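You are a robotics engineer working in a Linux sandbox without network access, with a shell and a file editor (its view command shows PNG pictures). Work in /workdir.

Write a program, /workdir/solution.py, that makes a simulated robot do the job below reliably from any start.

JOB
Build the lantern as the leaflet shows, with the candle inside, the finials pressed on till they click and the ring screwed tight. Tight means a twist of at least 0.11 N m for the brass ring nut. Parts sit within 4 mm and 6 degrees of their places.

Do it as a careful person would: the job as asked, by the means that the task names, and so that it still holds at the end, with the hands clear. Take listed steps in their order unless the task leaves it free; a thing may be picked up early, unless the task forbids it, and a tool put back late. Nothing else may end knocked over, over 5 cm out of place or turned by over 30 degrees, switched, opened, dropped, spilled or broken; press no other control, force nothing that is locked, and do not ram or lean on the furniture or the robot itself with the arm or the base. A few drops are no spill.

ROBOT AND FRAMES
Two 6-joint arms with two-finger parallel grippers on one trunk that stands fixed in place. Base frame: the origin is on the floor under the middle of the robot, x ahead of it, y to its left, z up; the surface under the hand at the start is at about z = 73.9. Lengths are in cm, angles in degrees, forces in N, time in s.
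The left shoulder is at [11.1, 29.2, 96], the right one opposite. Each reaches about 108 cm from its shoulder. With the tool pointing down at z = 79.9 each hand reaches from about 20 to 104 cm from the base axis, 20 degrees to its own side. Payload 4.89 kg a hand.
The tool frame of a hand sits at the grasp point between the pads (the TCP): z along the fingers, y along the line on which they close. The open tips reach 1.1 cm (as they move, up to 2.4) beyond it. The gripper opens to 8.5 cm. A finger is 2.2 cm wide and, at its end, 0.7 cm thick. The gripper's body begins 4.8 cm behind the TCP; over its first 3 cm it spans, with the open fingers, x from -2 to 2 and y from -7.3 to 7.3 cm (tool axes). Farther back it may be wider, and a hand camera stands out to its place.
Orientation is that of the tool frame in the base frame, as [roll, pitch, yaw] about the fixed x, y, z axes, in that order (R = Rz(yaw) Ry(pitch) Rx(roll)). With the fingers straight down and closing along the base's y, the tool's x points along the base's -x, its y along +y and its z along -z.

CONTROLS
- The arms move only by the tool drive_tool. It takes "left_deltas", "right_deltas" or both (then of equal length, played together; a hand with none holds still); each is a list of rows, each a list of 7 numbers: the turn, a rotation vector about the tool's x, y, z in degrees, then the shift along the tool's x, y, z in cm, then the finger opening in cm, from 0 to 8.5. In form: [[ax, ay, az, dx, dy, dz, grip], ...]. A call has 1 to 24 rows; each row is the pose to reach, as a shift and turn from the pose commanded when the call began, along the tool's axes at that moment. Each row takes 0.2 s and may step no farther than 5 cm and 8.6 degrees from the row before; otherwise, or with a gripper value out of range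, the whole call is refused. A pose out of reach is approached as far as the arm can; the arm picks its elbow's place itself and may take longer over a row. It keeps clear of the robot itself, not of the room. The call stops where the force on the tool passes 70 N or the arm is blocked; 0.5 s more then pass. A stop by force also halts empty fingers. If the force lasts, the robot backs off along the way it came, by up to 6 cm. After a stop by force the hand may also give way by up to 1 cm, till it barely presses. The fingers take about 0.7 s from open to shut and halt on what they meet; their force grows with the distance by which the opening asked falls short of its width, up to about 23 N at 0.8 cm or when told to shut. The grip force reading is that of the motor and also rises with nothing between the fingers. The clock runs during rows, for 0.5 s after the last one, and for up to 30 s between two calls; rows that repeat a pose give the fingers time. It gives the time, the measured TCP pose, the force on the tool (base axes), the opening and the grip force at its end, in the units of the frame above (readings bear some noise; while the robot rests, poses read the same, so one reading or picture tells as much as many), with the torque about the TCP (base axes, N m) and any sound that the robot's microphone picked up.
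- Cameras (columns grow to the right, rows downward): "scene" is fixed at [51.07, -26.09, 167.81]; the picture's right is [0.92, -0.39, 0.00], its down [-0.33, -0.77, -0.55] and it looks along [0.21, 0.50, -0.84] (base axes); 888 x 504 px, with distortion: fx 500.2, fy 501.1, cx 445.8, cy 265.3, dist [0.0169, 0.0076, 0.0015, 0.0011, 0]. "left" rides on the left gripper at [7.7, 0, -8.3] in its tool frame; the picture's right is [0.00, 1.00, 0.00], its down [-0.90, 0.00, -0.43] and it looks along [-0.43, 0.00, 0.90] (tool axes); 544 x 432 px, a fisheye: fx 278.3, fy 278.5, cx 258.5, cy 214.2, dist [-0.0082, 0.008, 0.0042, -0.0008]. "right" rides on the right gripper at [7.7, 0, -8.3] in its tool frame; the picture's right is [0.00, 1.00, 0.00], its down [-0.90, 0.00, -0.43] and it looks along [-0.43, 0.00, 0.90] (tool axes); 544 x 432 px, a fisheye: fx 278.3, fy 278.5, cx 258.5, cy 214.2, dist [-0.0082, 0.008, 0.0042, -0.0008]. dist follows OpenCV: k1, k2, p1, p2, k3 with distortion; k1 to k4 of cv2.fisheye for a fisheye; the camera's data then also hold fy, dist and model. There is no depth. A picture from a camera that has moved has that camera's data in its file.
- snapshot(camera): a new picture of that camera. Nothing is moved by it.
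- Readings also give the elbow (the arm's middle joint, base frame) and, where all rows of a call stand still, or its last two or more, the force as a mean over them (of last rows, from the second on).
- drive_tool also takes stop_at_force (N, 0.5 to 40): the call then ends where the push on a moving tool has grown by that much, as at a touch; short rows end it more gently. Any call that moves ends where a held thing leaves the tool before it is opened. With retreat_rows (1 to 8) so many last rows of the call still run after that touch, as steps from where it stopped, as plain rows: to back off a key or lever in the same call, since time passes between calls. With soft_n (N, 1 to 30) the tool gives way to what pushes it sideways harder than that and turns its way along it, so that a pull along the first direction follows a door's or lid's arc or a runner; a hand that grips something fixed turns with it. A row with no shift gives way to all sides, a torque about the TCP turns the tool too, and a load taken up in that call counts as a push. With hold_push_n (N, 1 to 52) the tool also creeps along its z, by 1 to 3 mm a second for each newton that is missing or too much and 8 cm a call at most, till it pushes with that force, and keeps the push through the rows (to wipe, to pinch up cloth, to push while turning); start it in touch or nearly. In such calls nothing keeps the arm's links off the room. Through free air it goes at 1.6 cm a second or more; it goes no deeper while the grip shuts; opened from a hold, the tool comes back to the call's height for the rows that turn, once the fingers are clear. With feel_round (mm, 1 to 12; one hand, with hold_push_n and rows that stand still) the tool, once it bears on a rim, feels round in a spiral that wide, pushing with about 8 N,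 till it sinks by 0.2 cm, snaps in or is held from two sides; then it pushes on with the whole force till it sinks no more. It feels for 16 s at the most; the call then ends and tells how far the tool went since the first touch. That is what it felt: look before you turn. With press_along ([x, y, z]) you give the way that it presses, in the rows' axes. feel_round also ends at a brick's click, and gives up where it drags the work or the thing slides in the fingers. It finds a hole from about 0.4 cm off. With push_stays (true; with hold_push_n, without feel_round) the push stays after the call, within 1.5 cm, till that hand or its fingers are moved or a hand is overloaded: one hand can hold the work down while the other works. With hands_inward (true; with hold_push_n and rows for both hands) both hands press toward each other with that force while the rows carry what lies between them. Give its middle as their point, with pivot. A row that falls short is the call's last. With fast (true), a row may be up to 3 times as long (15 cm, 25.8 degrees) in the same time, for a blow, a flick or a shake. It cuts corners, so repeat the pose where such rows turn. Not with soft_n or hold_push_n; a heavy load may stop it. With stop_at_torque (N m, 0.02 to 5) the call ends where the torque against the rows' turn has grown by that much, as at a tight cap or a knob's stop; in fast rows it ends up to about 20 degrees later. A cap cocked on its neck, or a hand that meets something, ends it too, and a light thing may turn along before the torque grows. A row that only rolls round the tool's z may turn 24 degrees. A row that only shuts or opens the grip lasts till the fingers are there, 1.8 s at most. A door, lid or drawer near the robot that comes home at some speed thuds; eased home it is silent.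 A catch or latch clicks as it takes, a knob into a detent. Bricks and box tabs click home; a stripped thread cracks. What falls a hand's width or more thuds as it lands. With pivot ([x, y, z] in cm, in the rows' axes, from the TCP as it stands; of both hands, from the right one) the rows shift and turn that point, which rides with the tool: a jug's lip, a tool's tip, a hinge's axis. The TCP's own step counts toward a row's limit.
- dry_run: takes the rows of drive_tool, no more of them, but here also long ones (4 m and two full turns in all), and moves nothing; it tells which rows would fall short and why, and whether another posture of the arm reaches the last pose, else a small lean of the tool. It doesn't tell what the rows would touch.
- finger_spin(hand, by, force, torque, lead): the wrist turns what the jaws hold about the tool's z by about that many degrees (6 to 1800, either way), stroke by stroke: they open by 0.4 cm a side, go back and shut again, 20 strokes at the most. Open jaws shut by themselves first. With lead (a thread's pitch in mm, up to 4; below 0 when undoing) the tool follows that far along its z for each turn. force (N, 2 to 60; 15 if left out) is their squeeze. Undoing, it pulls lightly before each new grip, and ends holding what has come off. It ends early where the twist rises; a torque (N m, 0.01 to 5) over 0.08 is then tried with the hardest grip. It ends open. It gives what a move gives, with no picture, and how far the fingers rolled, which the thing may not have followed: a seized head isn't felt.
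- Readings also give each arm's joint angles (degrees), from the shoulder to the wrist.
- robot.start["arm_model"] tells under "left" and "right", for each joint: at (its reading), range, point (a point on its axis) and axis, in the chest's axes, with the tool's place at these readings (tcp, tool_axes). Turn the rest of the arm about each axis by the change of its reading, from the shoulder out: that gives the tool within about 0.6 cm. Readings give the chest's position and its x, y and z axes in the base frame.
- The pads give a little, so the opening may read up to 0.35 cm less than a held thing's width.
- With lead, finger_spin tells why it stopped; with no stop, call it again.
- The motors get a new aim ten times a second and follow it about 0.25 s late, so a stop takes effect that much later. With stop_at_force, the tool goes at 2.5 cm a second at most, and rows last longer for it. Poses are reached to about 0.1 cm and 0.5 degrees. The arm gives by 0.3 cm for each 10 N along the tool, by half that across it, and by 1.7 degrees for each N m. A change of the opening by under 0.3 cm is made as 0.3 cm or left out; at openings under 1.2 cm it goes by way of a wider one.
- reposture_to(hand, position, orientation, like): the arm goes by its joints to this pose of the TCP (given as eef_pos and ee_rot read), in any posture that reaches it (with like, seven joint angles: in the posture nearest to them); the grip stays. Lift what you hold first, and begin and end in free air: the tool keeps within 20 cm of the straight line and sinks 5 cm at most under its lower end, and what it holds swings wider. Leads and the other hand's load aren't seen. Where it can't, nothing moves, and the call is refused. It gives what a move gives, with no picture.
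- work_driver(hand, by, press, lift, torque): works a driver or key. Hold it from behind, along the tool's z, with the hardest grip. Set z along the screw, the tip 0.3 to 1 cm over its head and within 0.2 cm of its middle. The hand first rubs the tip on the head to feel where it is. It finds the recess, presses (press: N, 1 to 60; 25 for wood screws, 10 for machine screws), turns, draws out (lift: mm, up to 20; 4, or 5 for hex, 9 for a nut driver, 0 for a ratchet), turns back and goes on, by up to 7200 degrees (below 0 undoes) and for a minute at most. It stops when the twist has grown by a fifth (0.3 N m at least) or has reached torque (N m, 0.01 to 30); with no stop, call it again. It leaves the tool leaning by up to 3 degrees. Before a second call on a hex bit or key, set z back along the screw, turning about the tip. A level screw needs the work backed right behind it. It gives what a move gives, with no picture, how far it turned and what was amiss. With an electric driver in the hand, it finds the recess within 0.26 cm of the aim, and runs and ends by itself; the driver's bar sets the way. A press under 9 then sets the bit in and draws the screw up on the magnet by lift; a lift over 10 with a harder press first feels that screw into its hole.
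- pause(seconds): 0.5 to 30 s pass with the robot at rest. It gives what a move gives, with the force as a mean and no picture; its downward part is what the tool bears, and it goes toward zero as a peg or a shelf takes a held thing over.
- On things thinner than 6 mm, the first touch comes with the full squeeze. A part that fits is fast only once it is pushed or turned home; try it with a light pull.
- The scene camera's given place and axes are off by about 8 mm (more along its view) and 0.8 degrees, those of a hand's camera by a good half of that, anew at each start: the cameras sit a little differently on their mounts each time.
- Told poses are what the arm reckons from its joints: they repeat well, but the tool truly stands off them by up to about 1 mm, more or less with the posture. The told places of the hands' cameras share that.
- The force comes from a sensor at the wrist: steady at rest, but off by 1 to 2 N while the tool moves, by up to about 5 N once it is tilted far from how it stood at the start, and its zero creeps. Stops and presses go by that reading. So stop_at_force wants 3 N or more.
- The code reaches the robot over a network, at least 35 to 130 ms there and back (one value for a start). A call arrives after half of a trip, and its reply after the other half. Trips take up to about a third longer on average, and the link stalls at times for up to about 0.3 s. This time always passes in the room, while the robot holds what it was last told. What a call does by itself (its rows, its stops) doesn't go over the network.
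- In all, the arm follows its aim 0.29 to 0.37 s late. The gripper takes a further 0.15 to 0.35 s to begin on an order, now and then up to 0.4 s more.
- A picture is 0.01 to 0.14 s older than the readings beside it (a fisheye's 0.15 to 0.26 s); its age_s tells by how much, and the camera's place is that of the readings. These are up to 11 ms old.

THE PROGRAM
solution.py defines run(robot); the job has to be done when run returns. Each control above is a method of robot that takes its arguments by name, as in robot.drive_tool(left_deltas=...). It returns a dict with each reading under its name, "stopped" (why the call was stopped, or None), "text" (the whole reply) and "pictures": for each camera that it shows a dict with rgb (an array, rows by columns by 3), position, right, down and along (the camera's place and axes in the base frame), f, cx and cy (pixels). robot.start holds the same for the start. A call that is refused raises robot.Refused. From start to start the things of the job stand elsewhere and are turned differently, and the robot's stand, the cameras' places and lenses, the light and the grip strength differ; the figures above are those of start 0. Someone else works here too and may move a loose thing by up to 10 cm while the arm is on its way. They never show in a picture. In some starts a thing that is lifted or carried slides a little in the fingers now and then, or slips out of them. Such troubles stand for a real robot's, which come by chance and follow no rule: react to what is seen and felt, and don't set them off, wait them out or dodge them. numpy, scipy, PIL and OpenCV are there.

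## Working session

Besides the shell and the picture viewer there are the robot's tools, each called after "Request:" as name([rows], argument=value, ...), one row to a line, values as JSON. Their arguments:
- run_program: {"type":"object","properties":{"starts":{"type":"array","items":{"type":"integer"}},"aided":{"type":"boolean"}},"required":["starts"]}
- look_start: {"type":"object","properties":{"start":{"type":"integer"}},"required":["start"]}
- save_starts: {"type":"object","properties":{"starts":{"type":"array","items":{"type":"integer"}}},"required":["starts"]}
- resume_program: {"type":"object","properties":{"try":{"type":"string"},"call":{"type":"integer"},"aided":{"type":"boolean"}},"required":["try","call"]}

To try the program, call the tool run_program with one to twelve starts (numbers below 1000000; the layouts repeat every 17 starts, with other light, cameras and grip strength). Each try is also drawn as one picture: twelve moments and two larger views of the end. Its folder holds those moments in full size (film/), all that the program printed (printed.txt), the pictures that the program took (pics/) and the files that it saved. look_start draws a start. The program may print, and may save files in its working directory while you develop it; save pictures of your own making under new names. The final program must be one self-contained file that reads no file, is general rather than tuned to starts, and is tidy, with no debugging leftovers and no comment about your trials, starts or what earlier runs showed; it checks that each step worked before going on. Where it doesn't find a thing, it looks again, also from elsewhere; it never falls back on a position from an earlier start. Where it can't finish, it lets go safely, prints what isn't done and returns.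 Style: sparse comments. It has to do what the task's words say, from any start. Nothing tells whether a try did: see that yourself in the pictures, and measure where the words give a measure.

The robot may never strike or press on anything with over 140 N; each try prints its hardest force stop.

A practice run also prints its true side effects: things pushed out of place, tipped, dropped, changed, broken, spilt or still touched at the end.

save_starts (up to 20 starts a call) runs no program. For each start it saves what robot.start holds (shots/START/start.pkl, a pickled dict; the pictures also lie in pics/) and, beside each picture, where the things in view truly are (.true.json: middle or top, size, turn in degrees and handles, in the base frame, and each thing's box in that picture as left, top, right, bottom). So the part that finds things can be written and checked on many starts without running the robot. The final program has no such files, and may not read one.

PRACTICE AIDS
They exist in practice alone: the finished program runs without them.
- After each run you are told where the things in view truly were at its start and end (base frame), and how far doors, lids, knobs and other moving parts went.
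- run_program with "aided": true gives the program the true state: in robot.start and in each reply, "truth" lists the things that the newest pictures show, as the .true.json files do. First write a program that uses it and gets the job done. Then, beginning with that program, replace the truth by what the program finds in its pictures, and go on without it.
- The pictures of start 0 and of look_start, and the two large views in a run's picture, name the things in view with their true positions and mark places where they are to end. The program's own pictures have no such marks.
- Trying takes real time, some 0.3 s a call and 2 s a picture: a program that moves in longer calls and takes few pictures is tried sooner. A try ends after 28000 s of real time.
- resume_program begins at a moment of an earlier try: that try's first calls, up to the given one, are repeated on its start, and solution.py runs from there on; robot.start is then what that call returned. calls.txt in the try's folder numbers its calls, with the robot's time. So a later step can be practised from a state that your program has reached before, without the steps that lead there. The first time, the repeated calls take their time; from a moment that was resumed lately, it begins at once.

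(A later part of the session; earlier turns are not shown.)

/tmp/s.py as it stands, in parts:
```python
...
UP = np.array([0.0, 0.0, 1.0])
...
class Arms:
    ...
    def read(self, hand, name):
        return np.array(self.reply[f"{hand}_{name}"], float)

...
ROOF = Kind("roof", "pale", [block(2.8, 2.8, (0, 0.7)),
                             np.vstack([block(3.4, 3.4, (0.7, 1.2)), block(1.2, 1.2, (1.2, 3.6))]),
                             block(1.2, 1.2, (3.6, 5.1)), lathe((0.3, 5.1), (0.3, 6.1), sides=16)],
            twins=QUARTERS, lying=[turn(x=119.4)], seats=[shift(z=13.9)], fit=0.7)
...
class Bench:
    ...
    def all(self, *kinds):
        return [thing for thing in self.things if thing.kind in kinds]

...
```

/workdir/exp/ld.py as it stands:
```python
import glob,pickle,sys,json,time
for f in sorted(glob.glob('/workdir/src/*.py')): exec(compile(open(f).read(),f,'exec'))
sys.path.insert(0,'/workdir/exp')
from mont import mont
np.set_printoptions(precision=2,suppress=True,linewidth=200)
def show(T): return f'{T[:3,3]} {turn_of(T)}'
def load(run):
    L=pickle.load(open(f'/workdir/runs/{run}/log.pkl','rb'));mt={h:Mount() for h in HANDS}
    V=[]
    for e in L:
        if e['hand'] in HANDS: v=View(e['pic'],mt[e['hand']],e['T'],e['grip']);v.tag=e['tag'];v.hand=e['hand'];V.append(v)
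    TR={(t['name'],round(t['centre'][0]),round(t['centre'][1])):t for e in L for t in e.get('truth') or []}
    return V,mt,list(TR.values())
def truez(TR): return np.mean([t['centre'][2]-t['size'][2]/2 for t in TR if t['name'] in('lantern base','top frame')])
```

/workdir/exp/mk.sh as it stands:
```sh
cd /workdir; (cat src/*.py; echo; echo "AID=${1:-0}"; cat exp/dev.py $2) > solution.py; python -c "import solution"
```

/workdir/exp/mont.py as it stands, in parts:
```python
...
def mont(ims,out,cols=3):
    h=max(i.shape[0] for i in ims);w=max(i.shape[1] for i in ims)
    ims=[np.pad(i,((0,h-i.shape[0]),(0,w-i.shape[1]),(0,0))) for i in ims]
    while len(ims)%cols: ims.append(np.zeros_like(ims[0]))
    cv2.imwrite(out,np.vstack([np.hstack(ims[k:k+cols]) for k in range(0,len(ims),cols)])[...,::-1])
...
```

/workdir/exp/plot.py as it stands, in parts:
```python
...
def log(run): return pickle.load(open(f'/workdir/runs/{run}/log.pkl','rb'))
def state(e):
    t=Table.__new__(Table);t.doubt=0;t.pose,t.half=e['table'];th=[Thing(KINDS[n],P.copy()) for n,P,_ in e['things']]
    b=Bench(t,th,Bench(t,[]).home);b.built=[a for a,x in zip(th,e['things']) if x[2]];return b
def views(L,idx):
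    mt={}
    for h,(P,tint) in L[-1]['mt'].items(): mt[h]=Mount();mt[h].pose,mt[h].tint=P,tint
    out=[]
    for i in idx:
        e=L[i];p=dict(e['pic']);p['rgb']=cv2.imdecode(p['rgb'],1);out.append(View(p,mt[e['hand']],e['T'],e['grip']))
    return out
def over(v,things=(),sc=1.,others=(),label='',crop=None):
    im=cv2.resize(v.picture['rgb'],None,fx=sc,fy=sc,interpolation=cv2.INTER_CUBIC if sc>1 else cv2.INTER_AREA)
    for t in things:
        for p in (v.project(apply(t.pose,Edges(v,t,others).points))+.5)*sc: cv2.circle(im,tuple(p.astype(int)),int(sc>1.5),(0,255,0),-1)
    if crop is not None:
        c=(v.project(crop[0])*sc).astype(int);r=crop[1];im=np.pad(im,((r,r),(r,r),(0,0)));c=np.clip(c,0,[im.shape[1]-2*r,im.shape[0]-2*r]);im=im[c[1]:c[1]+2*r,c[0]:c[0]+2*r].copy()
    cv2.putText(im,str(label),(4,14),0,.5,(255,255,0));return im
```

```bash
cd /workdir && cat > /tmp/t.py <<'E'
exec(open('/workdir/exp/plot.py').read())
for r in ('039_start103','040_start120','044_start205'):
    L=log(r);print(r,''.join(e['hand'][0] for e in L),show(L[-1]['mt']['left'][0]))
E
python /tmp/t.py; cat exp/s.py; grep -v "^ " runs/044_start200/printed.txt | cut -c1-150 | tail -12; tail -22 runs/044_start200/printed.txt | cut -c1-170
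```

```text
039_start103 rrrrrrrrrrrrrrrrrrrrrrrrrrrrrrrrrrrrrrrrrrrrrrrrrrrrrrrrrrrrrrrrrrrrrrrrrrrrrrrrrrrr [0. 0. 0.] [0. 0. 0.]
040_start120 rrrrrrrrrrrrrrrrrrrrrrrrrrrrrrrrrrrrrrrrrrrrrrrrrrrrrrrrrrrrrrrrrrrrrrrrrrrrrr [0. 0. 0.] [0. 0. 0.]
044_start205 rrrrrrrrrrrrrrrrrrrrrrrrrrrrrrrrrrrrrrrrrrrrrrrrrrrrrrrrrrrrrrrrrrrrrrrrrr [0. 0. 0.] [0. 0. 0.]
import sys,re,glob
for d in sorted(glob.glob(f'/workdir/runs/{sys.argv[1]}_*'),key=lambda s:int(s.split('start')[1])):
    t=open(d+'/printed.txt').read();out=[]
    for m in t.split('\nMOVE ')[1:]:
        w=m.split();n=m.count(' grip [');rel='relay' in m.split('\n')[0]
        k={'post':'P','panel':'N','top':'F','finial':'f','ring':'R','roof':'O','candle':'C','base':'B'}[w[2]]
        sb=re.findall(r'Setback: (.*)\.',m)
        out.append(k+('~' if rel else '')+(str(n) if n>1 else '')+''.join('*' if x=='forced drop' else f'<{x[-22:]}>' for x in sb[:2])+('!' if 'thud' in m else ''))
    print(d.split('start')[1],' '.join(out)[:int(sys.argv[2]) if len(sys.argv)>2 else 330],'|',*re.findall(r'FINISHED.*|.*not finished.*|\w*Error.*',t),*re.findall(r'MOVE t(\d+)',t)[-1:])
MOVE t748.2 c354 finial left cost 12.8 lean 15/14 [67. 59. 75.]->[74.  5. 75.] relay

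MOVE t779.2 c367 finial left cost 8.0 lean 41/72 [73.  6. 75.]->[82. 28. 89.] 

MOVE t828.8 c391 roof left cost 3.9 lean 0/0 [70. -6. 77.]->[87. 24. 88.] 

MOVE t861.6 c406 ring nut left cost 10.3 lean 45/56 [67. 23. 75.]->[72.  2. 75.] relay

MOVE t891.6 c419 ring nut left cost 3.5 lean 0/0 [72.  2. 76.]->[87. 24. 94.] 
FINISHED [] 1114.2
The lantern is built.
END cpu 111
   c493 push_n14  d[-0.01  0.01  0.01] z98.22 F[-1.  0. 14.] M0.12 w0.56 
   c494 push_n14  d[ 0.    0.01 -0.01] z98.21 F[-0.  0. 14.] M0.15 w0.56 
   c495 push_n14  d[0.   0.01 0.  ] z98.21 F[-0. -0. 14.] M0.19 w0.56 
   c496 push_n14  d[ 0.03 -0.01  0.  ] z98.21 F[-1.  0. 15.] M0.16 w0.56 
   c497 push_n14  d[0.01 0.01 0.  ] z98.21 F[-1. -1. 13.] M0.15 w0.56 
   c498 push_n14  d[-0.02  0.02  0.  ] z98.21 F[ 0. -1. 15.] M0.19 w0.56 
   c499 push_n14  d[0.   0.01 0.  ] z98.21 F[-0. -1. 13.] M0.21 w0.56 
   c500 push_n14  d[ 0.07 -0.01 -0.02] z98.19 F[-1. -0. 14.] M0.16 w0.56 
   c501 push_n14  d[-0.01  0.01  0.  ] z98.19 F[-0. -1. 15.] M0.18 w0.56 
   c502 push_n14  d[-0.04 -0.03  0.01] z98.20 F[-0.  1. 13.] M0.27 w0.56 
   c503 push_n3  d[-0.04  0.03 -0.01] z98.19 F[-0. -0.  4.] M-0.05 w0.56 
  seated True [0.87] [ 0.05 -0.09 -0.05] 0.8
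  seated True [0.93] [ 0.05 -0.05  0.07] 0.0
  seated True [0.9] [ 0.13 -0.07  0.  ] 0.0
  seated True [0.92] [ 0.03 -0.09  0.1 ] 0.1
  seated True [0.9] [ 0.06 -0.01 -0.01] 0.1
  seated True [0.89] [ 0.07 -0.09 -0.08] 1.8
  seated True [0.81] [ 0.04 -0.05 -0.03] 0.1
FINISHED [] 1114.2
The lantern is built.
END cpu 111
                                                                                                                                                                          
```

View /workdir/runs/044_start200/film.png

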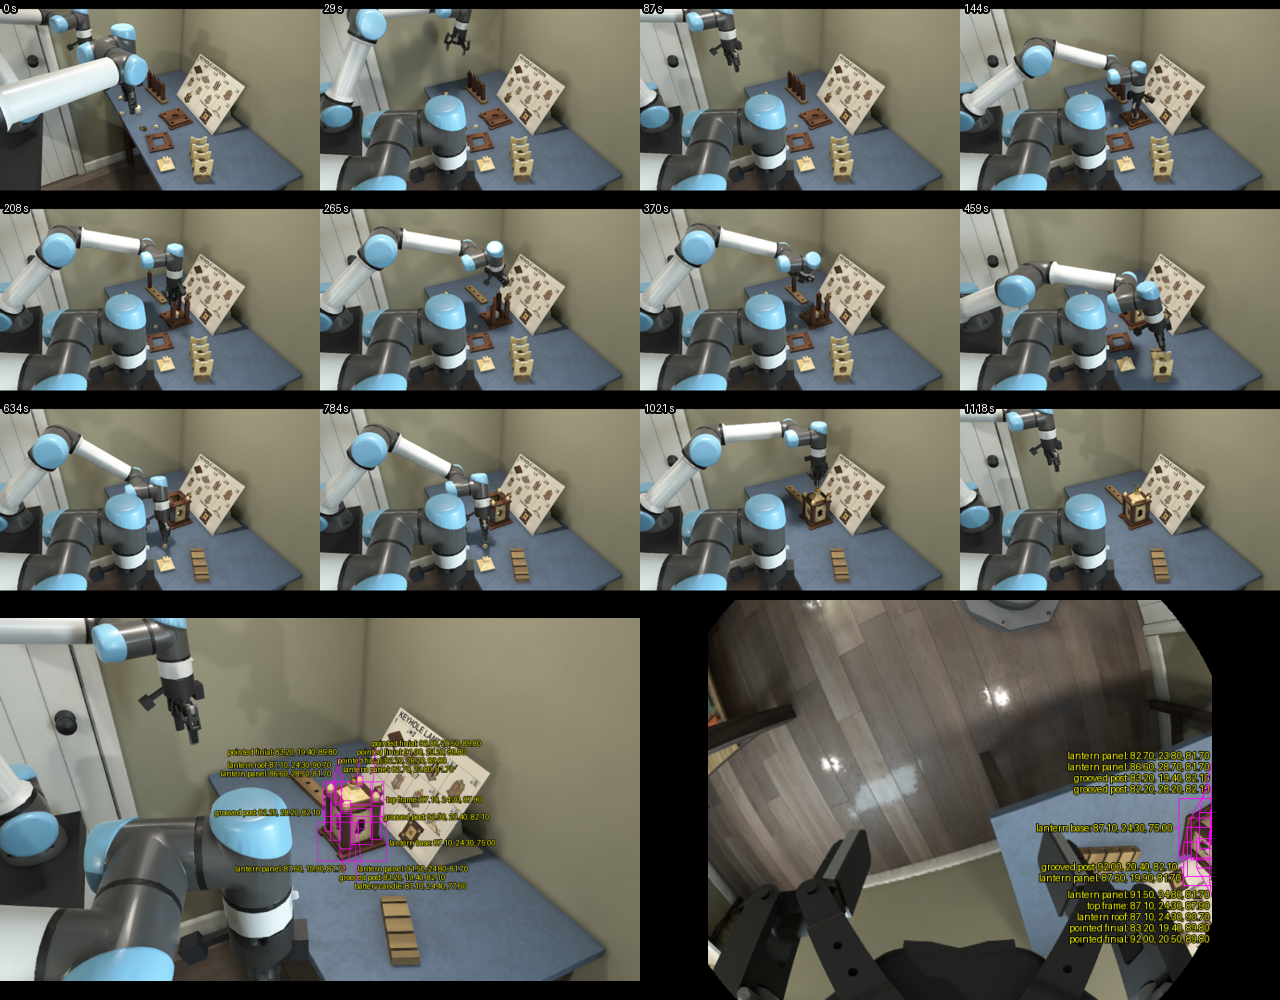

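```bash
cd /workdir && for d in runs/044_*; do echo $d $(grep -c snap $d/printed.txt) $(grep "push_n14" $d/printed.txt | tail -3 | grep -o "M[-0-9.]*" | tr '\n' ' ') $(grep -c "push_n14" $d/printed.txt) $(grep -o "thud\|crack" $d/printed.txt | tr '\n' ' '); done; sed -n 1,123p src/c_parts.py
```

```text
runs/044_start200 4 M0.16 M0.18 M0.27 12
runs/044_start201 4 M0.17 M0.16 M0.26 11
runs/044_start202 4 M0.18 M0.19 M0.26 11
runs/044_start203 4 M0.2 M0.21 M0.31 12
runs/044_start204 4 M0.15 M0.15 M0.26 12
runs/044_start205 4 M0.16 M0.13 M0.21 11
runs/044_start206 0 0
runs/044_start207 4 M0.19 M0.2 M0.27 8
runs/044_start43 4 M0.2 M0.19 M0.26 12
runs/044_start45 4 M0.16 M0.16 M0.26 12


# ---------------------------------------------------------------- the kit

QUARTERS = turns(2, np.arange(4) * 90.0)
HALVES = QUARTERS[::2]
ALL_ROUND = turns(2, np.arange(24) * 15.0)
AS_IS = QUARTERS[:1]


def four(corners):
    return [apply(T, corners) for T in QUARTERS]


def hoop(radius, wire, height, pieces=20):
    section = apply(shift(x=radius), lathe((wire, 0), sides=14))
    cuts = [apply(shift(z=height) @ turn(y=360 * k / pieces), section) for k in range(pieces + 1)]
    return [np.vstack(pair) for pair in zip(cuts, cuts[1:])]


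class Kind:
    """A sort of thing: its shape, the turns that leave it the same, how else it can lie and its seats on the base.

    It enters a seat from the height fit, and the hand brings it down to the height proud."""

    def __init__(self, name, colour, solids, cuts=(), twins=AS_IS, lying=(), seats=(), fit=0.0, proud=0.0):
        self.name, self.colour, self.shape = name, colour, Shape(solids, cuts)
        self.twins, self.seats, self.fit, self.proud = twins, list(seats), fit, proud
        self.rests = [shift(z=-apply(T, self.shape.corners)[:, 2].min()) @ T for T in (np.eye(4), *lying)]


BASE = Kind("base", "dark", [block(7.2, 7.2, (0, 1)), block(6.2, 6.2, (1, 2.4))],
            four(block(0.68, 0.68, (1, 2.4)) + [4.4, 4.4, 0]) + [lathe((2.04, 1), (2.04, 2.4))]
            + [apply(T @ shift(z=0.5) @ turn(z=90) @ turn(x=90), slab([(5, 7.2), (4.2, 6.5)], 0.5)) for T in HALVES],
            twins=QUARTERS)
CANDLE = Kind("candle", "white", [lathe((1.7, 0), (1.9, 0.2), (1.9, 3.8)),
                                  lathe((0.25, 3.8), (0.38, 4.4), (0.05, 5.6), sides=16)],
              twins=ALL_ROUND, lying=[turn(x=90)], seats=[shift(z=1.0)], fit=1.4)
POST = Kind("post", "dark", [np.vstack([block(0.45, 0.45, (0, 0.2)), block(0.6, 0.6, (0.2, 1.3))]),
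                             block(1.1, 1.1, (1.3, 12.5)), lathe((0.4, 12.5), (0.4, 14.25), (0.28, 14.4), sides=20)],
            [block((0.6, 1.1), 0.4, (1.3, 12.5)), block(0.4, (0.6, 1.1), (1.3, 12.5))],
            lying=turn(x=90) @ QUARTERS, seats=QUARTERS @ shift(-4.4, -4.4, 1.1), fit=1.3)
PANEL = Kind("panel", "pale", [slab([(3.5, 0), (3.7, 0.2), (3.7, 11)], 0.3)],
             [slab([(2.59, 11), (1.3, 9.8)], 0.3), slab([(1.45, 4.2), (1.75, 3.8), (1.3, 3.1), (0, 2.4)], 0.3),
              slab([(0, 7.9), (0.9, 7.5), (1.55, 6.8), (1.75, 5.8), (1.45, 4.2)], 0.3)],
             twins=HALVES, lying=[turn(x=90)], seats=QUARTERS @ shift(0, 4.4, 2.4), fit=11.2)
FRAME = Kind("top frame", "dark", [block(6, 6, (0, 1))],
             [block(2.93, 2.93, (0, 1))] + four(lathe((0.51, 0), (0.51, 1), sides=24) + [4.4, 4.4, 0]),
             twins=QUARTERS, seats=[shift(z=13.6)], fit=1.9)
FINIAL = Kind("finial", "pale", [lathe((0.99, 0), (1.05, 0.12), (1.05, 1.2), (0.61, 2.0), (0.1, 2.68))],
              [lathe((0.48, 0), (0.4, 1.0), sides=20)],
              twins=ALL_ROUND, lying=[turn(x=113.5), turn(x=90)],
              seats=QUARTERS @ shift(4.4, 4.4, 14.6), fit=0.9, proud=0.4)
ROOF = Kind("roof", "pale", [block(2.8, 2.8, (0, 0.7)),
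                             np.vstack([block(3.4, 3.4, (0.7, 1.2)), block(1.2, 1.2, (1.2, 3.6))]),
                             block(1.2, 1.2, (3.6, 5.1)), lathe((0.3, 5.1), (0.3, 6.1), sides=16)],
            twins=QUARTERS, lying=[turn(x=119.4)], seats=[shift(z=13.9)], fit=0.7)
RING = Kind("ring nut", "brass", [lathe((1.2, 0), (0.5, 1.8))] + hoop(1.4, 0.28, 2.9),
            twins=HALVES, lying=[turn(x=100.8)], seats=[shift(z=19.0)], fit=1.0, proud=0.87)
POST_RACK = Kind("post rack", "oak", [block(2.5, 11, (0, 1.8))], twins=HALVES,
                 seats=[shift(0, y, 0.5) for y in (-8.4, -2.8, 2.8, 8.4)])
PANEL_RACK = Kind("panel rack", "oak", [block(3, 9, (0, 2.6))], twins=HALVES,
                  seats=[shift(0, y, 0.6) for y in (-6.9, -2.3, 2.3, 6.9)])
LEAFLET = Kind("leaflet", "white", [np.vstack([block((0, 21), 21, 0), block((14.4, 14.6), 21, (26, 26))])])
LEAFLET.shape.boxes = Boxes.around([block((0, 20), 21, (0, 30))], 0.7).at(turn(y=29))
# Logarithms of red over green and of green over blue, against the table's colour.
HUES = {"dark": (0.9, 0.65), "pale": (0.57, 1.0), "brass": (0.64, 1.35), "white": (0.34, 0.5)}
# Turns end for end that leave a part looking much the same.
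REVERSED = {POST: shift(z=13.8) @ turn(z=90) @ turn(x=180), PANEL: shift(z=11) @ DOWN, FRAME: shift(z=1) @ DOWN}
ROUND = (CANDLE, FINIAL, RING)
RACKS = {POST_RACK: POST, PANEL_RACK: PANEL}
LARGE = (LEAFLET, BASE, *RACKS, FRAME)
STEPS = (CANDLE, POST, PANEL, FRAME, FINIAL, ROOF, RING)


class Thing:
    def __init__(self, kind, pose):
        self.kind, self.pose = kind, pose

    @property
    def centre(self):
        return apply(self.pose, self.kind.shape.centre)

    @property
    def boxes(self):
        return self.kind.shape.boxes.at(self.pose)

    @property
    def ridges(self):
        return apply(self.pose, self.kind.shape.edge_samples[0])

    @property
    def upset(self):
        """Whether it rests otherwise than such things do when laid out."""
        return abs(self.pose[2, 2] - self.kind.rests[self.kind in (FINIAL, RING)][2, 2]) > 0.2

    @property
    def tilted(self):
        return self.kind not in ROUND and self.pose[2, 2] < 0.99

    def level(self, table):
        """Lays it on the table if it nearly rests there, and tells whether it does."""
        ways = [rest @ twin for rest in self.kind.rests for twin in self.kind.twins]
        rest = max(ways, key=lambda T: T[2, :3] @ self.pose[2, :3])
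        foot, corners = self.pose @ inv(rest), self.kind.shape.corners
        pose = shift(*foot[:2, 3], table.height) @ turn(z=bearing(foot[:3, 0])) @ rest
        if rests := norm(apply(pose, corners) - apply(self.pose, corners)).max() < 0.4:
            self.pose = pose
        return rests

    def backed(self, tools, distance):
        """Tool poses drawn back from it: straight up, or along the fingers if it is tilted."""
        return tools @ shift(z=-distance) if self.tilted else shift(z=distance) @ tools

    def distance(self, points):
        return self.kind.shape.distance(apply(inv(self.pose), points))

    def entry(self, eye, points):
        back = inv(self.pose)
        return self.kind.shape.entry(apply(back, eye), apply(back, points))

    def hides(self, eye, points):
        return self.entry(eye, points) < 1
```

```bash
cd /workdir && python exp/lint.py; sh exp/mk.sh 0; rm -rf src_042; cp -r src src_046
```

```text
2109 lines; 0 over 120; max 120
```

Request:
run_program(starts=[206,208,209,210,211,212,213,214,215,216,1056,1017])

```text
start 206: the program ran to its end; ended at 1141 s after 482 calls; force stops 0; side effects: none; picture: runs/046_start206/film.png
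truly, at the start (base frame, cm): lantern base middle [79.9, -3.1, 74.4], turned 14.0 degrees; grooved post middle [82.4, 32.4, 80.9], turned -72.0 degrees; lantern panel middle [86.5, -29.4, 79.3], turned -26.0 degrees; grooved post middle [84.2, 27.1, 80.9], turned 108.0 degrees; lantern panel middle [84.5, -33.6, 79.3], turned -26.0 degrees; grooved post middle [85.9, 21.8, 80.9], turned 18.0 degrees; lantern panel middle [82.5, -37.7, 79.3], turned -26.0 degrees; grooved post middle [87.7, 16.5, 80.9], turned -162.0 degrees; lantern panel middle [80.5, -41.9, 79.3], turned -26.0 degrees; battery candle middle [59.0, -18.5, 76.0], turned 170.0 degrees; top frame middle [68.5, -25.1, 73.7], turned 168.0 degrees; lantern roof middle [61.6, -39.9, 76.2], turned 104.0 degrees; pointed finial middle [72.3, 11.5, 74.0], turned -97.0 degrees; pointed finial middle [60.6, -2.1, 74.0], turned 112.0 degrees; pointed finial middle [100.1, 34.9, 74.0], turned 148.0 degrees; pointed finial middle [90.8, 7.9, 74.0], turned -3.0 degrees
truly, at the end (base frame, cm): lantern base middle [79.9, -3.1, 74.4], turned 14.0 degrees; grooved post middle [85.3, -6.3, 81.5], turned 104.0 degrees; lantern panel middle [84.2, -2.0, 81.1], turned 105.0 degrees; grooved post middle [74.6, 0.2, 81.5], turned -76.0 degrees; lantern panel middle [81.0, -7.3, 81.1], turned 14.0 degrees; grooved post middle [76.6, -8.4, 81.5], turned 14.0 degrees; lantern panel middle [78.8, 1.3, 81.1], turned 14.0 degrees; grooved post middle [83.1, 2.3, 81.5], turned -166.0 degrees; lantern panel middle [75.6, -4.2, 81.1], turned -76.0 degrees; battery candle middle [79.9, -3.0, 77.0], turned 161.0 degrees; top frame middle [79.9, -3.1, 87.3], turned -166.0 degrees; lantern roof middle [79.9, -3.1, 90.0],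 turned 16.0 degrees; pointed finial middle [83.1, 2.3, 89.2], turned 128.0 degrees; pointed finial middle [85.3, -6.3, 89.2], turned -130.0 degrees; pointed finial middle [76.6, -8.4, 89.2], turned -99.0 degrees; pointed finial middle [74.6, 0.2, 89.2], turned -51.0 degrees

start 208: the program ran to its end; ended at 1013 s after 438 calls; force stops 0; side effects: none; picture: runs/046_start208/film.png
truly, at the start (base frame, cm): lantern base middle [80.1, 9.6, 75.7], turned -135.0 degrees; grooved post middle [90.0, 41.6, 82.2], turned -101.0 degrees; lantern panel middle [86.2, -12.6, 80.6], turned -1.0 degrees; grooved post middle [89.0, 36.1, 82.2], turned 79.0 degrees; lantern panel middle [86.1, -17.2, 80.6], turned -1.0 degrees; grooved post middle [87.9, 30.6, 82.2], turned -11.0 degrees; lantern panel middle [86.0, -21.8, 80.6], turned -1.0 degrees; grooved post middle [86.8, 25.1, 82.2], turned 169.0 degrees; lantern panel middle [86.0, -26.4, 80.6], turned -1.0 degrees; battery candle middle [98.8, 33.7, 77.3], turned 133.0 degrees; top frame middle [71.3, -8.8, 75.0], turned 176.0 degrees; lantern roof middle [69.1, -28.4, 77.5], turned 71.0 degrees; pointed finial middle [74.0, 50.4, 75.3], turned 119.0 degrees; pointed finial middle [67.2, 54.3, 75.3], turned -82.0 degrees; pointed finial middle [77.4, 39.4, 75.3], turned 39.0 degrees; pointed finial middle [72.2, 26.8, 75.3], turned 137.0 degrees
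truly, at the end (base frame, cm): lantern base middle [69.6, 7.8, 75.7], turned -4.0 degrees; grooved post middle [65.4, 12.5, 82.8], turned -94.0 degrees; lantern panel middle [74.0, 7.6, 82.4], turned -93.0 degrees; grooved post middle [64.9, 3.7, 82.8], turned -3.0 degrees; lantern panel middle [65.1, 8.0, 82.4], turned 87.0 degrees; grooved post middle [74.3, 11.9, 82.8], turned 177.0 degrees; lantern panel middle [69.9, 12.2, 82.4], turned -3.0 degrees; grooved post middle [73.7, 3.1, 82.8], turned 86.0 degrees; lantern panel middle [69.3, 3.4, 82.4], turned -3.0 degrees; battery candle middle [69.5, 7.8, 78.3], turned 103.0 degrees; top frame middle [69.6, 7.8, 88.6], turned 176.0 degrees; lantern roof middle [69.6, 7.8, 91.3], turned -2.0 degrees; pointed finial middle [64.9, 3.7, 90.4], turned -175.0 degrees; pointed finial middle [74.3, 11.9, 90.4], turned 64.0 degrees; pointed finial middle [65.4, 12.5, 90.4], turned 89.0 degrees; pointed finial middle [73.7, 3.1, 90.4], turned -155.0 degrees

start 209: the program ran to its end; ended at 1096 s after 477 calls; force stops 0; side effects: none; picture: runs/046_start209/film.png
truly, at the start (base frame, cm): lantern base middle [90.3, 11.9, 75.1], turned -91.0 degrees; grooved post middle [94.6, 47.5, 81.6], turned -107.0 degrees; lantern panel middle [93.4, -11.4, 80.0], turned 6.0 degrees; grooved post middle [93.0, 42.2, 81.6], turned 73.0 degrees; lantern panel middle [93.8, -16.0, 80.0], turned 6.0 degrees; grooved post middle [91.4, 36.8, 81.6], turned -17.0 degrees; lantern panel middle [94.3, -20.5, 80.0], turned 6.0 degrees; grooved post middle [89.8, 31.4, 81.6], turned 163.0 degrees; lantern panel middle [94.7, -25.1, 80.0], turned 6.0 degrees; battery candle middle [86.3, 0.0, 76.7],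 turned 166.0 degrees; top frame middle [72.5, 2.2, 74.4], turned 21.0 degrees; lantern roof middle [80.6, -21.6, 76.9], turned 13.0 degrees; pointed finial middle [72.2, 14.9, 74.7], turned 148.0 degrees; pointed finial middle [75.3, 44.1, 74.7], turned 22.0 degrees; pointed finial middle [83.6, 40.7, 74.7], turned 25.0 degrees; pointed finial middle [81.5, 22.6, 74.7], turned 137.0 degrees
truly, at the end (base frame, cm): lantern base middle [75.0, -16.2, 75.1], turned -89.0 degrees; grooved post middle [79.3, -11.7, 82.2], turned -179.0 degrees; lantern panel middle [70.6, -16.3, 81.8], turned 91.0 degrees; grooved post middle [70.7, -20.7, 82.2], turned 0.0 degrees; lantern panel middle [75.0, -11.7, 81.8], turned 0.0 degrees; grooved post middle [70.6, -11.8, 82.2], turned -91.0 degrees; lantern panel middle [79.4, -16.2, 81.8], turned 91.0 degrees; lantern panel middle [75.1, -20.6, 81.8], turned 1.0 degrees; battery candle middle [75.1, -16.2, 77.7], turned 2.0 degrees; top frame middle [75.0, -16.2, 88.0], turned 90.0 degrees; lantern roof middle [75.0, -16.3, 90.7], turned 90.0 degrees; pointed finial middle [79.5, -20.6, 89.8], turned -122.0 degrees; pointed finial middle [70.7, -20.7, 89.8], turned 80.0 degrees; pointed finial middle [70.6, -11.8, 89.8], turned 94.0 degrees; pointed finial middle [79.3, -11.7, 89.8], turned 115.0 degrees; brass ring nut middle [75.0, -16.3, 95.0], turned 119.0 degrees

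start 210: the program ran to its end; ended at 1003 s after 437 calls; force stops 0; side effects: none; picture: runs/046_start210/film.png
truly, at the start (base frame, cm): lantern base middle [82.4, 22.1, 75.0], turned -85.0 degrees; grooved post middle [83.3, 52.3, 81.5], turned -74.0 degrees; lantern panel middle [90.9, -6.3, 79.9], turned 9.0 degrees; grooved post middle [84.9, 46.9, 81.5], turned 106.0 degrees; lantern panel middle [91.6, -10.8, 79.9], turned 9.0 degrees; grooved post middle [86.4, 41.5, 81.5], turned 16.0 degrees; lantern panel middle [92.2, -15.4, 79.9], turned 9.0 degrees; grooved post middle [88.0, 36.2, 81.5], turned -164.0 degrees; lantern panel middle [92.9, -19.9, 79.9], turned 9.0 degrees; battery candle middle [72.4, 37.8, 76.6], turned 177.0 degrees; top frame middle [83.6, 3.7, 74.3], turned 10.0 degrees; lantern roof middle [91.9, -29.8, 76.9], turned -58.0 degrees; pointed finial middle [90.7, 61.4, 74.7], turned -119.0 degrees; pointed finial middle [64.7, 55.7, 74.7], turned -170.0 degrees; pointed finial middle [72.6, 31.9, 74.7], turned -169.0 degrees; pointed finial middle [74.2, 4.4, 74.7], turned -16.0 degrees
truly, at the end (base frame, cm): lantern base middle [77.8, -6.6, 75.0], turned 99.0 degrees; grooved post middle [72.8, -2.9, 82.1], turned -81.0 degrees; lantern panel middle [73.4, -7.3, 81.7], turned 98.0 degrees; lantern panel middle [78.5, -11.0, 81.7], turned 8.0 degrees; grooved post middle [74.1, -11.7, 82.1], turned 9.0 degrees; lantern panel middle [77.1, -2.2, 81.7], turned 7.0 degrees; grooved post middle [82.8, -10.3, 82.1], turned 99.0 degrees; lantern panel middle [82.2, -5.9, 81.7], turned -82.0 degrees; battery candle middle [77.8, -6.6, 77.6], turned 101.0 degrees; top frame middle [77.8, -6.6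, 87.9], turned 98.0 degrees; lantern roof middle [77.8, -6.6, 90.7], turned 8.0 degrees; pointed finial middle [81.5, -1.6, 89.8], turned 124.0 degrees; pointed finial middle [72.8, -2.9, 89.8], turned 179.0 degrees; pointed finial middle [82.8, -10.3, 89.8], turned -118.0 degrees; pointed finial middle [74.1, -11.7, 89.8], turned -140.0 degrees; brass ring nut middle [77.8, -6.6, 95.0], turned 127.0 degrees

start 211: the program ran to its end; ended at 1074 s after 470 calls; force stops 0; side effects: none; picture: runs/046_start211/film.png
truly, at the start (base frame, cm): lantern base middle [87.7, 10.1, 74.3], turned -82.0 degrees; grooved post middle [90.5, 42.7, 80.8], turned -91.0 degrees; lantern panel middle [87.2, -14.3, 79.2], turned -15.0 degrees; grooved post middle [90.4, 37.1, 80.8], turned 89.0 degrees; lantern panel middle [86.0, -18.7, 79.2], turned -15.0 degrees; grooved post middle [90.3, 31.5, 80.8], turned -1.0 degrees; lantern panel middle [84.8, -23.2, 79.2], turned -15.0 degrees; grooved post middle [90.1, 25.9, 80.8], turned 179.0 degrees; lantern panel middle [83.7, -27.6, 79.2], turned -15.0 degrees; battery candle middle [74.0, 18.7, 76.0], turned -162.0 degrees; top frame middle [69.0, -12.9, 73.6], turned -24.0 degrees; lantern roof middle [73.4, -28.9, 76.2], turned 160.0 degrees; pointed finial middle [89.7, 52.0, 74.0], turned 117.0 degrees; pointed finial middle [105.6, 32.6, 74.0], turned -29.0 degrees; pointed finial middle [83.0, 32.1, 74.0], turned 130.0 degrees; pointed finial middle [67.3, 8.2, 74.0], turned 77.0 degrees
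truly, at the end (base frame, cm): lantern base middle [72.7, -7.6, 74.3], turned 133.0 degrees; grooved post middle [72.9, -1.4, 81.4], turned -138.0 degrees; lantern panel middle [69.5, -10.5, 81.0], turned -48.0 degrees; grooved post middle [79.0, -7.9, 81.4], turned 133.0 degrees; grooved post middle [66.5, -7.3, 81.5], turned -48.0 degrees; grooved post middle [72.5, -13.9, 81.4], turned 42.0 degrees; lantern panel middle [76.0, -4.6, 81.0], turned -47.0 degrees; battery candle middle [72.7, -7.6, 77.0], turned 78.0 degrees; top frame middle [72.7, -7.6, 87.2], turned -47.0 degrees; lantern roof middle [72.8, -7.6, 90.0], turned 134.0 degrees; pointed finial middle [66.5, -7.3, 89.1], turned 155.0 degrees; pointed finial middle [72.5, -13.9, 89.1], turned -75.0 degrees; pointed finial middle [72.9, -1.4, 89.1], turned 126.0 degrees; pointed finial middle [79.0, -7.9, 89.1], turned 105.0 degrees; brass ring nut middle [72.8, -7.6, 94.3], turned 83.0 degrees

start 212: the program ran to its end; ended at 1103 s after 460 calls; force stops 0; side effects: none; picture: runs/046_start212/film.png
truly, at the start (base frame, cm): lantern base middle [76.7, 6.0, 75.4], turned -67.0 degrees; grooved post middle [90.9, 38.8, 81.9], turned -96.0 degrees; lantern panel middle [87.5, -17.3, 80.3], turned -11.0 degrees; grooved post middle [90.3, 33.3, 81.9], turned 84.0 degrees; lantern panel middle [86.6, -21.8, 80.3], turned -11.0 degrees; grooved post middle [89.7, 27.7, 81.9], turned -6.0 degrees; lantern panel middle [85.7, -26.3, 80.3], turned -11.0 degrees; grooved post middle [89.2, 22.1, 81.9], turned 174.0 degrees; lantern panel middle [84.9, -30.8, 80.3], turned -11.0 degrees; battery candle middle [63.7, 21.6, 77.0], turned 60.0 degrees; top frame middle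 [73.6, -12.9, 74.7], turned 88.0 degrees; lantern roof middle [72.6, -34.7, 77.3], turned 69.0 degrees; pointed finial middle [64.1, 30.2, 75.0], turned 162.0 degrees; pointed finial middle [76.1, 29.3, 75.0], turned 16.0 degrees; pointed finial middle [76.7, 38.2, 75.0], turned 45.0 degrees; pointed finial middle [91.1, 6.2, 75.0], turned -62.0 degrees
truly, at the end (base frame, cm): lantern base middle [73.0, 3.0, 75.4], turned -3.0 degrees; grooved post middle [68.4, -1.3, 82.5], turned -3.0 degrees; lantern panel middle [77.4, 2.8, 82.1], turned 87.0 degrees; grooved post middle [77.6, 7.2, 82.5], turned 177.0 degrees; lantern panel middle [72.8, -1.5, 82.1], turned -2.0 degrees; grooved post middle [77.2, -1.6, 82.5], turned 87.0 degrees; lantern panel middle [73.2, 7.4, 82.1], turned -4.0 degrees; grooved post middle [68.8, 7.6, 82.5], turned -92.0 degrees; lantern panel middle [68.6, 3.2, 82.1], turned 87.0 degrees; top frame middle [73.0, 3.0, 88.3], turned 87.0 degrees; lantern roof middle [73.1, 3.1, 91.1], turned 179.0 degrees; pointed finial middle [68.8, 7.6, 90.2], turned -99.0 degrees; pointed finial middle [77.6, 7.2, 90.2], turned 151.0 degrees; pointed finial middle [77.2, -1.6, 90.2], turned -173.0 degrees; pointed finial middle [68.4, -1.3, 90.2], turned -173.0 degrees; brass ring nut middle [73.1, 3.1, 95.4], turned 132.0 degrees

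start 213: the program ran to its end; ended at 952 s after 418 calls; force stops 0; side effects: none; picture: runs/046_start213/film.png
truly, at the start (base frame, cm): lantern base middle [87.1, 0.4, 74.4], turned -96.0 degrees; grooved post middle [96.8, 31.8, 80.9], turned -107.0 degrees; lantern panel middle [88.8, -16.3, 79.3], turned -12.0 degrees; grooved post middle [95.2, 26.4, 80.9], turned 73.0 degrees; lantern panel middle [87.9, -20.8, 79.3], turned -12.0 degrees; grooved post middle [93.5, 21.1, 80.9], turned -17.0 degrees; lantern panel middle [86.9, -25.3, 79.3], turned -12.0 degrees; grooved post middle [91.9, 15.7, 80.9], turned 163.0 degrees; lantern panel middle [86.0, -29.8, 79.3], turned -12.0 degrees; battery candle middle [66.9, 9.5, 76.0], turned -1.0 degrees; top frame middle [67.2, -6.0, 73.7], turned 104.0 degrees; lantern roof middle [68.2, -25.6, 76.3], turned 128.0 degrees; pointed finial middle [81.1, 34.8, 74.0], turned 168.0 degrees; pointed finial middle [88.7, 45.8, 74.0], turned -93.0 degrees; pointed finial middle [91.6, 39.9, 74.0], turned -132.0 degrees; pointed finial middle [77.1, 10.4, 74.0], turned 110.0 degrees
truly, at the end (base frame, cm): lantern base middle [75.0, -4.1, 74.4], turned 37.0 degrees; grooved post middle [68.8, -3.2, 81.5], turned -53.0 degrees; grooved post middle [74.0, -10.3, 81.5], turned 36.0 degrees; lantern panel middle [77.6, -7.6, 81.1], turned 36.0 degrees; grooved post middle [75.9, 2.0, 81.5], turned -144.0 degrees; lantern panel middle [71.4, -6.7, 81.1], turned 126.0 degrees; grooved post middle [81.1, -5.1, 81.5], turned 127.0 degrees; lantern panel middle [78.5, -1.5, 81.1], turned 126.0 degrees; battery candle middle [75.0, -4.1, 77.0], turned -123.0 degrees; top frame middle [75.0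, -4.1, 87.3], turned 125.0 degrees; lantern roof middle [75.1, -4.1, 90.1], turned -54.0 degrees; pointed finial middle [81.1, -5.1, 89.2], turned 114.0 degrees; pointed finial middle [74.0, -10.3, 89.2], turned -162.0 degrees; pointed finial middle [75.9, 2.0, 89.2], turned -168.0 degrees; pointed finial middle [68.8, -3.2, 89.2], turned 100.0 degrees; brass ring nut middle [75.1, -4.1, 94.4], turned 88.0 degrees

start 214: the program ran to its end; ended at 1104 s after 502 calls; force stops 0; side effects: none; picture: runs/046_start214/film.png
truly, at the start (base frame, cm): lantern base middle [85.6, 7.9, 74.6], turned 98.0 degrees; grooved post middle [86.7, 42.6, 81.1], turned -76.0 degrees; lantern panel middle [91.0, -7.3, 79.5], turned 33.0 degrees; grooved post middle [88.1, 37.2, 81.1], turned 104.0 degrees; lantern panel middle [93.6, -11.1, 79.5], turned 33.0 degrees; grooved post middle [89.5, 31.8, 81.1], turned 14.0 degrees; lantern panel middle [96.1, -15.0, 79.5], turned 33.0 degrees; grooved post middle [90.9, 26.4, 81.1], turned -166.0 degrees; lantern panel middle [98.6, -18.9, 79.5], turned 33.0 degrees; battery candle middle [64.4, 13.3, 76.3], turned 151.0 degrees; top frame middle [69.6, -12.7, 73.9], turned 175.0 degrees; lantern roof middle [67.9, -33.4, 76.5], turned 25.0 degrees; pointed finial middle [66.5, 25.8, 74.3], turned 24.0 degrees; pointed finial middle [79.9, 19.4, 74.3], turned 99.0 degrees; pointed finial middle [72.1, -0.7, 74.3], turned 177.0 degrees; pointed finial middle [67.0, -0.2, 74.3], turned 96.0 degrees
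truly, at the end (base frame, cm): lantern base middle [71.2, -14.2, 74.6], turned -178.0 degrees; grooved post middle [67.0, -18.8, 81.7], turned 3.0 degrees; lantern panel middle [75.7, -14.1, 81.3], turned -89.0 degrees; lantern panel middle [71.5, -18.7, 81.3], turned 2.0 degrees; grooved post middle [66.7, -9.9, 81.7], turned -89.0 degrees; lantern panel middle [71.1, -9.8, 81.3], turned 1.0 degrees; grooved post middle [75.8, -18.5, 81.7], turned 91.0 degrees; lantern panel middle [66.8, -14.4, 81.3], turned -88.0 degrees; battery candle middle [71.3, -14.2, 77.3], turned 107.0 degrees; top frame middle [71.3, -14.3, 87.5], turned 1.0 degrees; lantern roof middle [71.3, -14.2, 90.3], turned 2.0 degrees; pointed finial middle [66.7, -10.0, 89.4], turned 99.0 degrees; pointed finial middle [75.8, -18.5, 89.4], turned 175.0 degrees; pointed finial middle [75.5, -9.7, 89.4], turned 153.0 degrees; pointed finial middle [67.0, -18.8, 89.4], turned 99.0 degrees; brass ring nut middle [71.3, -14.2, 94.6], turned 120.0 degrees

start 215: the program ran to its end; ended at 1221 s after 549 calls; force stops 0; side effects: none; picture: runs/046_start215/film.png
truly, at the start (base frame, cm): lantern base middle [72.2, 22.9, 74.4], turned -95.0 degrees; grooved post middle [77.3, 60.2, 80.9], turned -60.0 degrees; lantern panel middle [90.6, 6.1, 79.3], turned 13.0 degrees; grooved post middle [80.1, 55.4, 80.9], turned 120.0 degrees; lantern panel middle [91.7, 1.6, 79.3], turned 13.0 degrees; grooved post middle [82.8, 50.5, 80.9], turned 30.0 degrees; lantern panel middle [92.7, -2.9, 79.3], turned 13.0 degrees; grooved post middle [85.6, 45.6, 80.9], turned -150.0 degrees; lantern panel middle [93.8, -7.3, 79.3], turned 13.0 degrees; battery candle middle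 [60.5, 38.7, 76.0], turned -147.0 degrees; top frame middle [74.9, 0.6, 73.7], turned -159.0 degrees; lantern roof middle [83.0, -17.5, 76.3], turned 40.0 degrees; pointed finial middle [73.9, 71.5, 74.0], turned 171.0 degrees; pointed finial middle [68.4, 44.5, 74.0], turned 132.0 degrees; pointed finial middle [85.0, 28.8, 74.0], turned 99.0 degrees; pointed finial middle [69.6, 34.4, 74.0], turned -75.0 degrees
truly, at the end (base frame, cm): lantern base middle [75.2, 1.2, 74.4], turned -169.0 degrees; grooved post middle [71.7, -4.0, 81.5], turned 11.0 degrees; lantern panel middle [79.6, 2.0, 81.1], turned -80.0 degrees; lantern panel middle [76.1, -3.1, 81.1], turned 10.0 degrees; grooved post middle [70.0, 4.7, 81.5], turned -80.0 degrees; lantern panel middle [74.4, 5.5, 81.1], turned 10.0 degrees; grooved post middle [80.4, -2.3, 81.5], turned 101.0 degrees; lantern panel middle [70.8, 0.3, 81.1], turned 101.0 degrees; battery candle middle [75.2, 1.3, 77.0], turned -177.0 degrees; top frame middle [75.2, 1.3, 87.3], turned -169.0 degrees; lantern roof middle [75.3, 1.3, 90.1], turned -169.0 degrees; pointed finial middle [70.0, 4.7, 89.2], turned -75.0 degrees; pointed finial middle [71.7, -4.0, 89.2], turned -164.0 degrees; pointed finial middle [78.7, 6.3, 89.2], turned 121.0 degrees; pointed finial middle [80.4, -2.3, 89.2], turned -144.0 degrees; brass ring nut middle [75.3, 1.3, 94.4], turned 90.0 degrees

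start 216: the program ran to its end; ended at 1040 s after 454 calls; force stops 0; side effects: none; picture: runs/046_start216/film.png
truly, at the start (base frame, cm): lantern base middle [86.0, 19.3, 75.6], turned -85.0 degrees; grooved post middle [88.8, 55.5, 82.1], turned -88.0 degrees; lantern panel middle [86.1, 3.6, 80.5], turned 27.0 degrees; grooved post middle [89.0, 49.9, 82.1], turned 92.0 degrees; lantern panel middle [88.2, -0.5, 80.5], turned 27.0 degrees; grooved post middle [89.1, 44.3, 82.1], turned 2.0 degrees; lantern panel middle [90.3, -4.6, 80.5], turned 27.0 degrees; grooved post middle [89.3, 38.8, 82.1], turned -178.0 degrees; lantern panel middle [92.4, -8.7, 80.5], turned 27.0 degrees; battery candle middle [92.4, 31.5, 77.2], turned 144.0 degrees; top frame middle [72.4, -4.7, 74.9], turned 125.0 degrees; lantern roof middle [70.7, 10.1, 77.4], turned -71.0 degrees; pointed finial middle [72.0, 41.5, 75.2], turned 118.0 degrees; pointed finial middle [83.1, 38.6, 75.2], turned 37.0 degrees; pointed finial middle [66.0, 38.5, 75.2], turned 118.0 degrees; pointed finial middle [70.1, 19.1, 75.2], turned 112.0 degrees
truly, at the end (base frame, cm): lantern base middle [74.3, -9.0, 75.6], turned -85.0 degrees; grooved post middle [70.3, -13.7, 82.7], turned 4.0 degrees; lantern panel middle [74.7, -13.4, 82.3], turned 4.0 degrees; grooved post middle [69.6, -4.9, 82.7], turned -84.0 degrees; lantern panel middle [78.7, -8.6, 82.3], turned 94.0 degrees; grooved post middle [79.1, -13.0, 82.7], turned 94.0 degrees; lantern panel middle [74.0, -4.5, 82.3], turned 4.0 degrees; grooved post middle [78.4, -4.2, 82.7], turned -175.0 degrees; lantern panel middle [69.9, -9.4, 82.3], turned 94.0 degrees; battery candle middle [74.3, -9.1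, 78.2], turned -141.0 degrees; top frame middle [74.4, -9.0, 88.5], turned -175.0 degrees; lantern roof middle [74.4, -9.0, 91.2], turned -85.0 degrees; pointed finial middle [70.3, -13.7, 90.4], turned 178.0 degrees; pointed finial middle [69.6, -4.9, 90.4], turned 100.0 degrees; pointed finial middle [79.1, -13.0, 90.4], turned 173.0 degrees; pointed finial middle [78.4, -4.2, 90.4], turned 102.0 degrees

start 1056: the program ran to its end; ended at 986 s after 430 calls; force stops 0; side effects: none; picture: runs/046_start1056/film.png
truly, at the start (base frame, cm): lantern base middle [79.9, -3.1, 75.5], turned 14.0 degrees; grooved post middle [82.4, 32.4, 82.0], turned -72.0 degrees; lantern panel middle [86.5, -29.4, 80.4], turned -26.0 degrees; grooved post middle [84.2, 27.1, 82.0], turned 108.0 degrees; lantern panel middle [84.5, -33.6, 80.4], turned -26.0 degrees; grooved post middle [85.9, 21.8, 82.0], turned 18.0 degrees; lantern panel middle [82.5, -37.7, 80.4], turned -26.0 degrees; grooved post middle [87.7, 16.5, 82.0], turned -162.0 degrees; lantern panel middle [80.5, -41.9, 80.4], turned -26.0 degrees; battery candle middle [59.0, -18.5, 77.1], turned 170.0 degrees; top frame middle [68.5, -25.1, 74.8], turned 168.0 degrees; lantern roof middle [61.6, -39.9, 77.3], turned 104.0 degrees; pointed finial middle [72.3, 11.5, 75.1], turned -97.0 degrees; pointed finial middle [60.6, -2.1, 75.1], turned 112.0 degrees; pointed finial middle [100.1, 34.9, 75.1], turned 148.0 degrees; pointed finial middle [90.8, 7.9, 75.1], turned -3.0 degrees
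truly, at the end (base frame, cm): lantern base middle [79.9, -3.0, 75.5], turned 14.0 degrees; grooved post middle [85.2, -6.3, 82.6], turned 104.0 degrees; lantern panel middle [84.2, -2.0, 82.2], turned 103.0 degrees; grooved post middle [74.6, 0.2, 82.6], turned -75.0 degrees; lantern panel middle [78.9, 1.2, 82.2], turned 13.0 degrees; grooved post middle [76.6, -8.3, 82.6], turned 15.0 degrees; lantern panel middle [80.9, -7.3, 82.2], turned 13.0 degrees; lantern panel middle [75.6, -4.0, 82.2], turned -76.0 degrees; battery candle middle [79.8, -3.0, 78.1], turned 130.0 degrees; top frame middle [79.9, -3.0, 88.4], turned -167.0 degrees; lantern roof middle [79.9, -3.0, 91.1], turned 15.0 degrees; pointed finial middle [76.6, -8.3, 90.2], turned -157.0 degrees; pointed finial middle [85.2, -6.3, 90.2], turned -132.0 degrees; pointed finial middle [74.6, 0.2, 90.2], turned 170.0 degrees; pointed finial middle [83.2, 2.3, 90.2], turned 114.0 degrees; brass ring nut middle [79.9, -3.0, 95.4], turned 129.0 degrees

start 1017: the program ran to its end; ended at 1073 s after 464 calls; force stops 0; side effects: none; picture: runs/046_start1017/film.png
truly, at the start (base frame, cm): lantern base middle [79.5, 9.5, 74.3], turned -20.0 degrees; grooved post middle [85.7, 44.9, 80.8], turned -72.0 degrees; lantern panel middle [93.5, -12.1, 79.2], turned 0.0 degrees; grooved post middle [87.4, 39.6, 80.8], turned 108.0 degrees; lantern panel middle [93.5, -16.7, 79.2], turned 0.0 degrees; grooved post middle [89.0, 34.3, 80.8], turned 18.0 degrees; lantern panel middle [93.5, -21.3, 79.2], turned 0.0 degrees; grooved post middle [90.7, 28.9, 80.8], turned -162.0 degrees; lantern panel middle [93.5, -25.9, 79.2], turned 0.0 degrees; battery candle middle [71.7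, 42.3, 75.9], turned -145.0 degrees; top frame middle [72.6, -10.8, 73.6], turned -108.0 degrees; lantern roof middle [78.6, -30.7, 76.1], turned -133.0 degrees; pointed finial middle [70.5, 22.2, 73.9], turned 116.0 degrees; pointed finial middle [87.3, 51.1, 73.9], turned -120.0 degrees; pointed finial middle [71.1, 32.4, 73.9], turned 106.0 degrees; pointed finial middle [84.5, -3.3, 73.9], turned 179.0 degrees
truly, at the end (base frame, cm): lantern base middle [72.8, -9.9, 74.3], turned 95.0 degrees; grooved post middle [68.0, -5.8, 81.4], turned -85.0 degrees; lantern panel middle [68.4, -10.2, 81.0], turned 94.0 degrees; grooved post middle [76.8, -5.1, 81.4], turned -175.0 degrees; lantern panel middle [72.5, -5.4, 81.0], turned 5.0 degrees; grooved post middle [77.5, -13.9, 81.4], turned 94.0 degrees; lantern panel middle [73.2, -14.2, 81.0], turned 4.0 degrees; grooved post middle [68.7, -14.6, 81.4], turned 4.0 degrees; lantern panel middle [77.2, -9.5, 81.0], turned -86.0 degrees; battery candle middle [72.8, -9.9, 76.9], turned -144.0 degrees; top frame middle [72.8, -9.8, 87.2], turned -176.0 degrees; lantern roof middle [72.8, -9.8, 89.9], turned -175.0 degrees; pointed finial middle [77.5, -13.9, 89.0], turned 177.0 degrees; pointed finial middle [76.8, -5.1, 89.0], turned 117.0 degrees; pointed finial middle [68.7, -14.6, 89.0], turned 121.0 degrees; pointed finial middle [68.0, -5.8, 89.0], turned 101.0 degrees
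```

```bash
cd /workdir && python exp/s.py 046 260; for d in runs/046_*; do echo $d $(grep -c snap $d/printed.txt) $(grep "push_n14" $d/printed.txt | tail -3 | grep -o "M[-0-9.]*" | tr '\n' ' ') $(grep -c "push_n14" $d/printed.txt) $(grep -o "thud\|crack" $d/printed.txt | tr '\n' ' '); done
cat > exp/t57.py <<'E'
exec(open('/workdir/exp/plot.py').read())
ims=[]
for d in sorted(glob.glob(f'runs/{sys.argv[1]}_*')):
    r=d.split('/')[1];L=log(r);b=state(L[-1]);v,=views(L,[-1])
    ims.append(over(v,[],1.3,label=r,crop=(b.all(ROOF)[0].centre-3*UP,150)))
mont(ims,'v/a.png',4)
E
python exp/t57.py 046
```

```text
206 C P P P P N N<ped out of the fingers> N N N F f f~ f<ped out of the fingers> f~ f f~ f f~ f O R~ R | FINISHED [] 1137.0 899
208 B~ C P P P P N N N N F f f f f~ f O R~ R~ R | FINISHED [] 1009.0 778
209 O~ B~ C P P P P N N N N F f f f~ f f~ f O R~<he left arm fell short><he left arm fell short> R | FINISHED [] 1090.3 862
210 F~ B~ C P P P P N N N N F f f f f~ f f~ f O R~ R | FINISHED [] 999.8 778
211 F~ B~ C P P P P N N N N F f f f~ f f~ f O R~ R | FINISHED [] 1070.8 801
212 B~ C P P P P N N N N F f~ f f~ f f~ f f~ f O R~ R | FINISHED [] 1099.9 872
213 F~ B~ C P P P P N N N N F f f f f O R~ R | FINISHED [] 946.4 724
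214 F~ B~ C P<ped out of the fingers> P~ P P P P N N<ped out of the fingers> N N N F f f f f~ f O R~ R | FINISHED [] 1098.7 877
215 F~ B~ C P P P P N N N N F f f f f~ f~ f f<gers missed the finial> f<gers missed the finial> f<gers missed the finial> f<ped out of the fingers> f<gers missed the finial> f<ped out of the fingers> f O R~ R~ R | FINISHED [] 1217.4 999
216 F~ B~ C P P P P2 N N N N F<s missed the top frame> F f f f f~ f O R~ R | FINISHED [] 1037.4 809
1017 F~<me is not where it was> F~ B~ C P P P P N N N N F f f f~ f f~ f O R~ R | FINISHED [] 1069.8 842
1056 C P P P P N N N N F f f~ f f~ f f~ f f O R~ R | FINISHED [] 982.3 751
runs/046_start1017 4 M0.17 M0.16 M0.2 10
runs/046_start1056 4 M0.19 M0.21 M0.25 10
runs/046_start206 4 M0.19 M0.19 M0.24 10
runs/046_start208 4 M0.2 M0.2 M0.23 10
runs/046_start209 4 M0.18 M0.17 M0.23 10
runs/046_start210 4 M0.18 M0.21 M0.28 10
runs/046_start211 4 M0.18 M0.21 M0.23 34
runs/046_start212 4 M0.17 M0.18 M0.25 9
runs/046_start213 4 M0.24 M0.23 M0.27 9
runs/046_start214 4 M0.2 M0.18 M0.22 11
runs/046_start215 4 M0.17 M0.21 M0.25 10
runs/046_start216 4 M0.15 M0.16 M0.21 10
```

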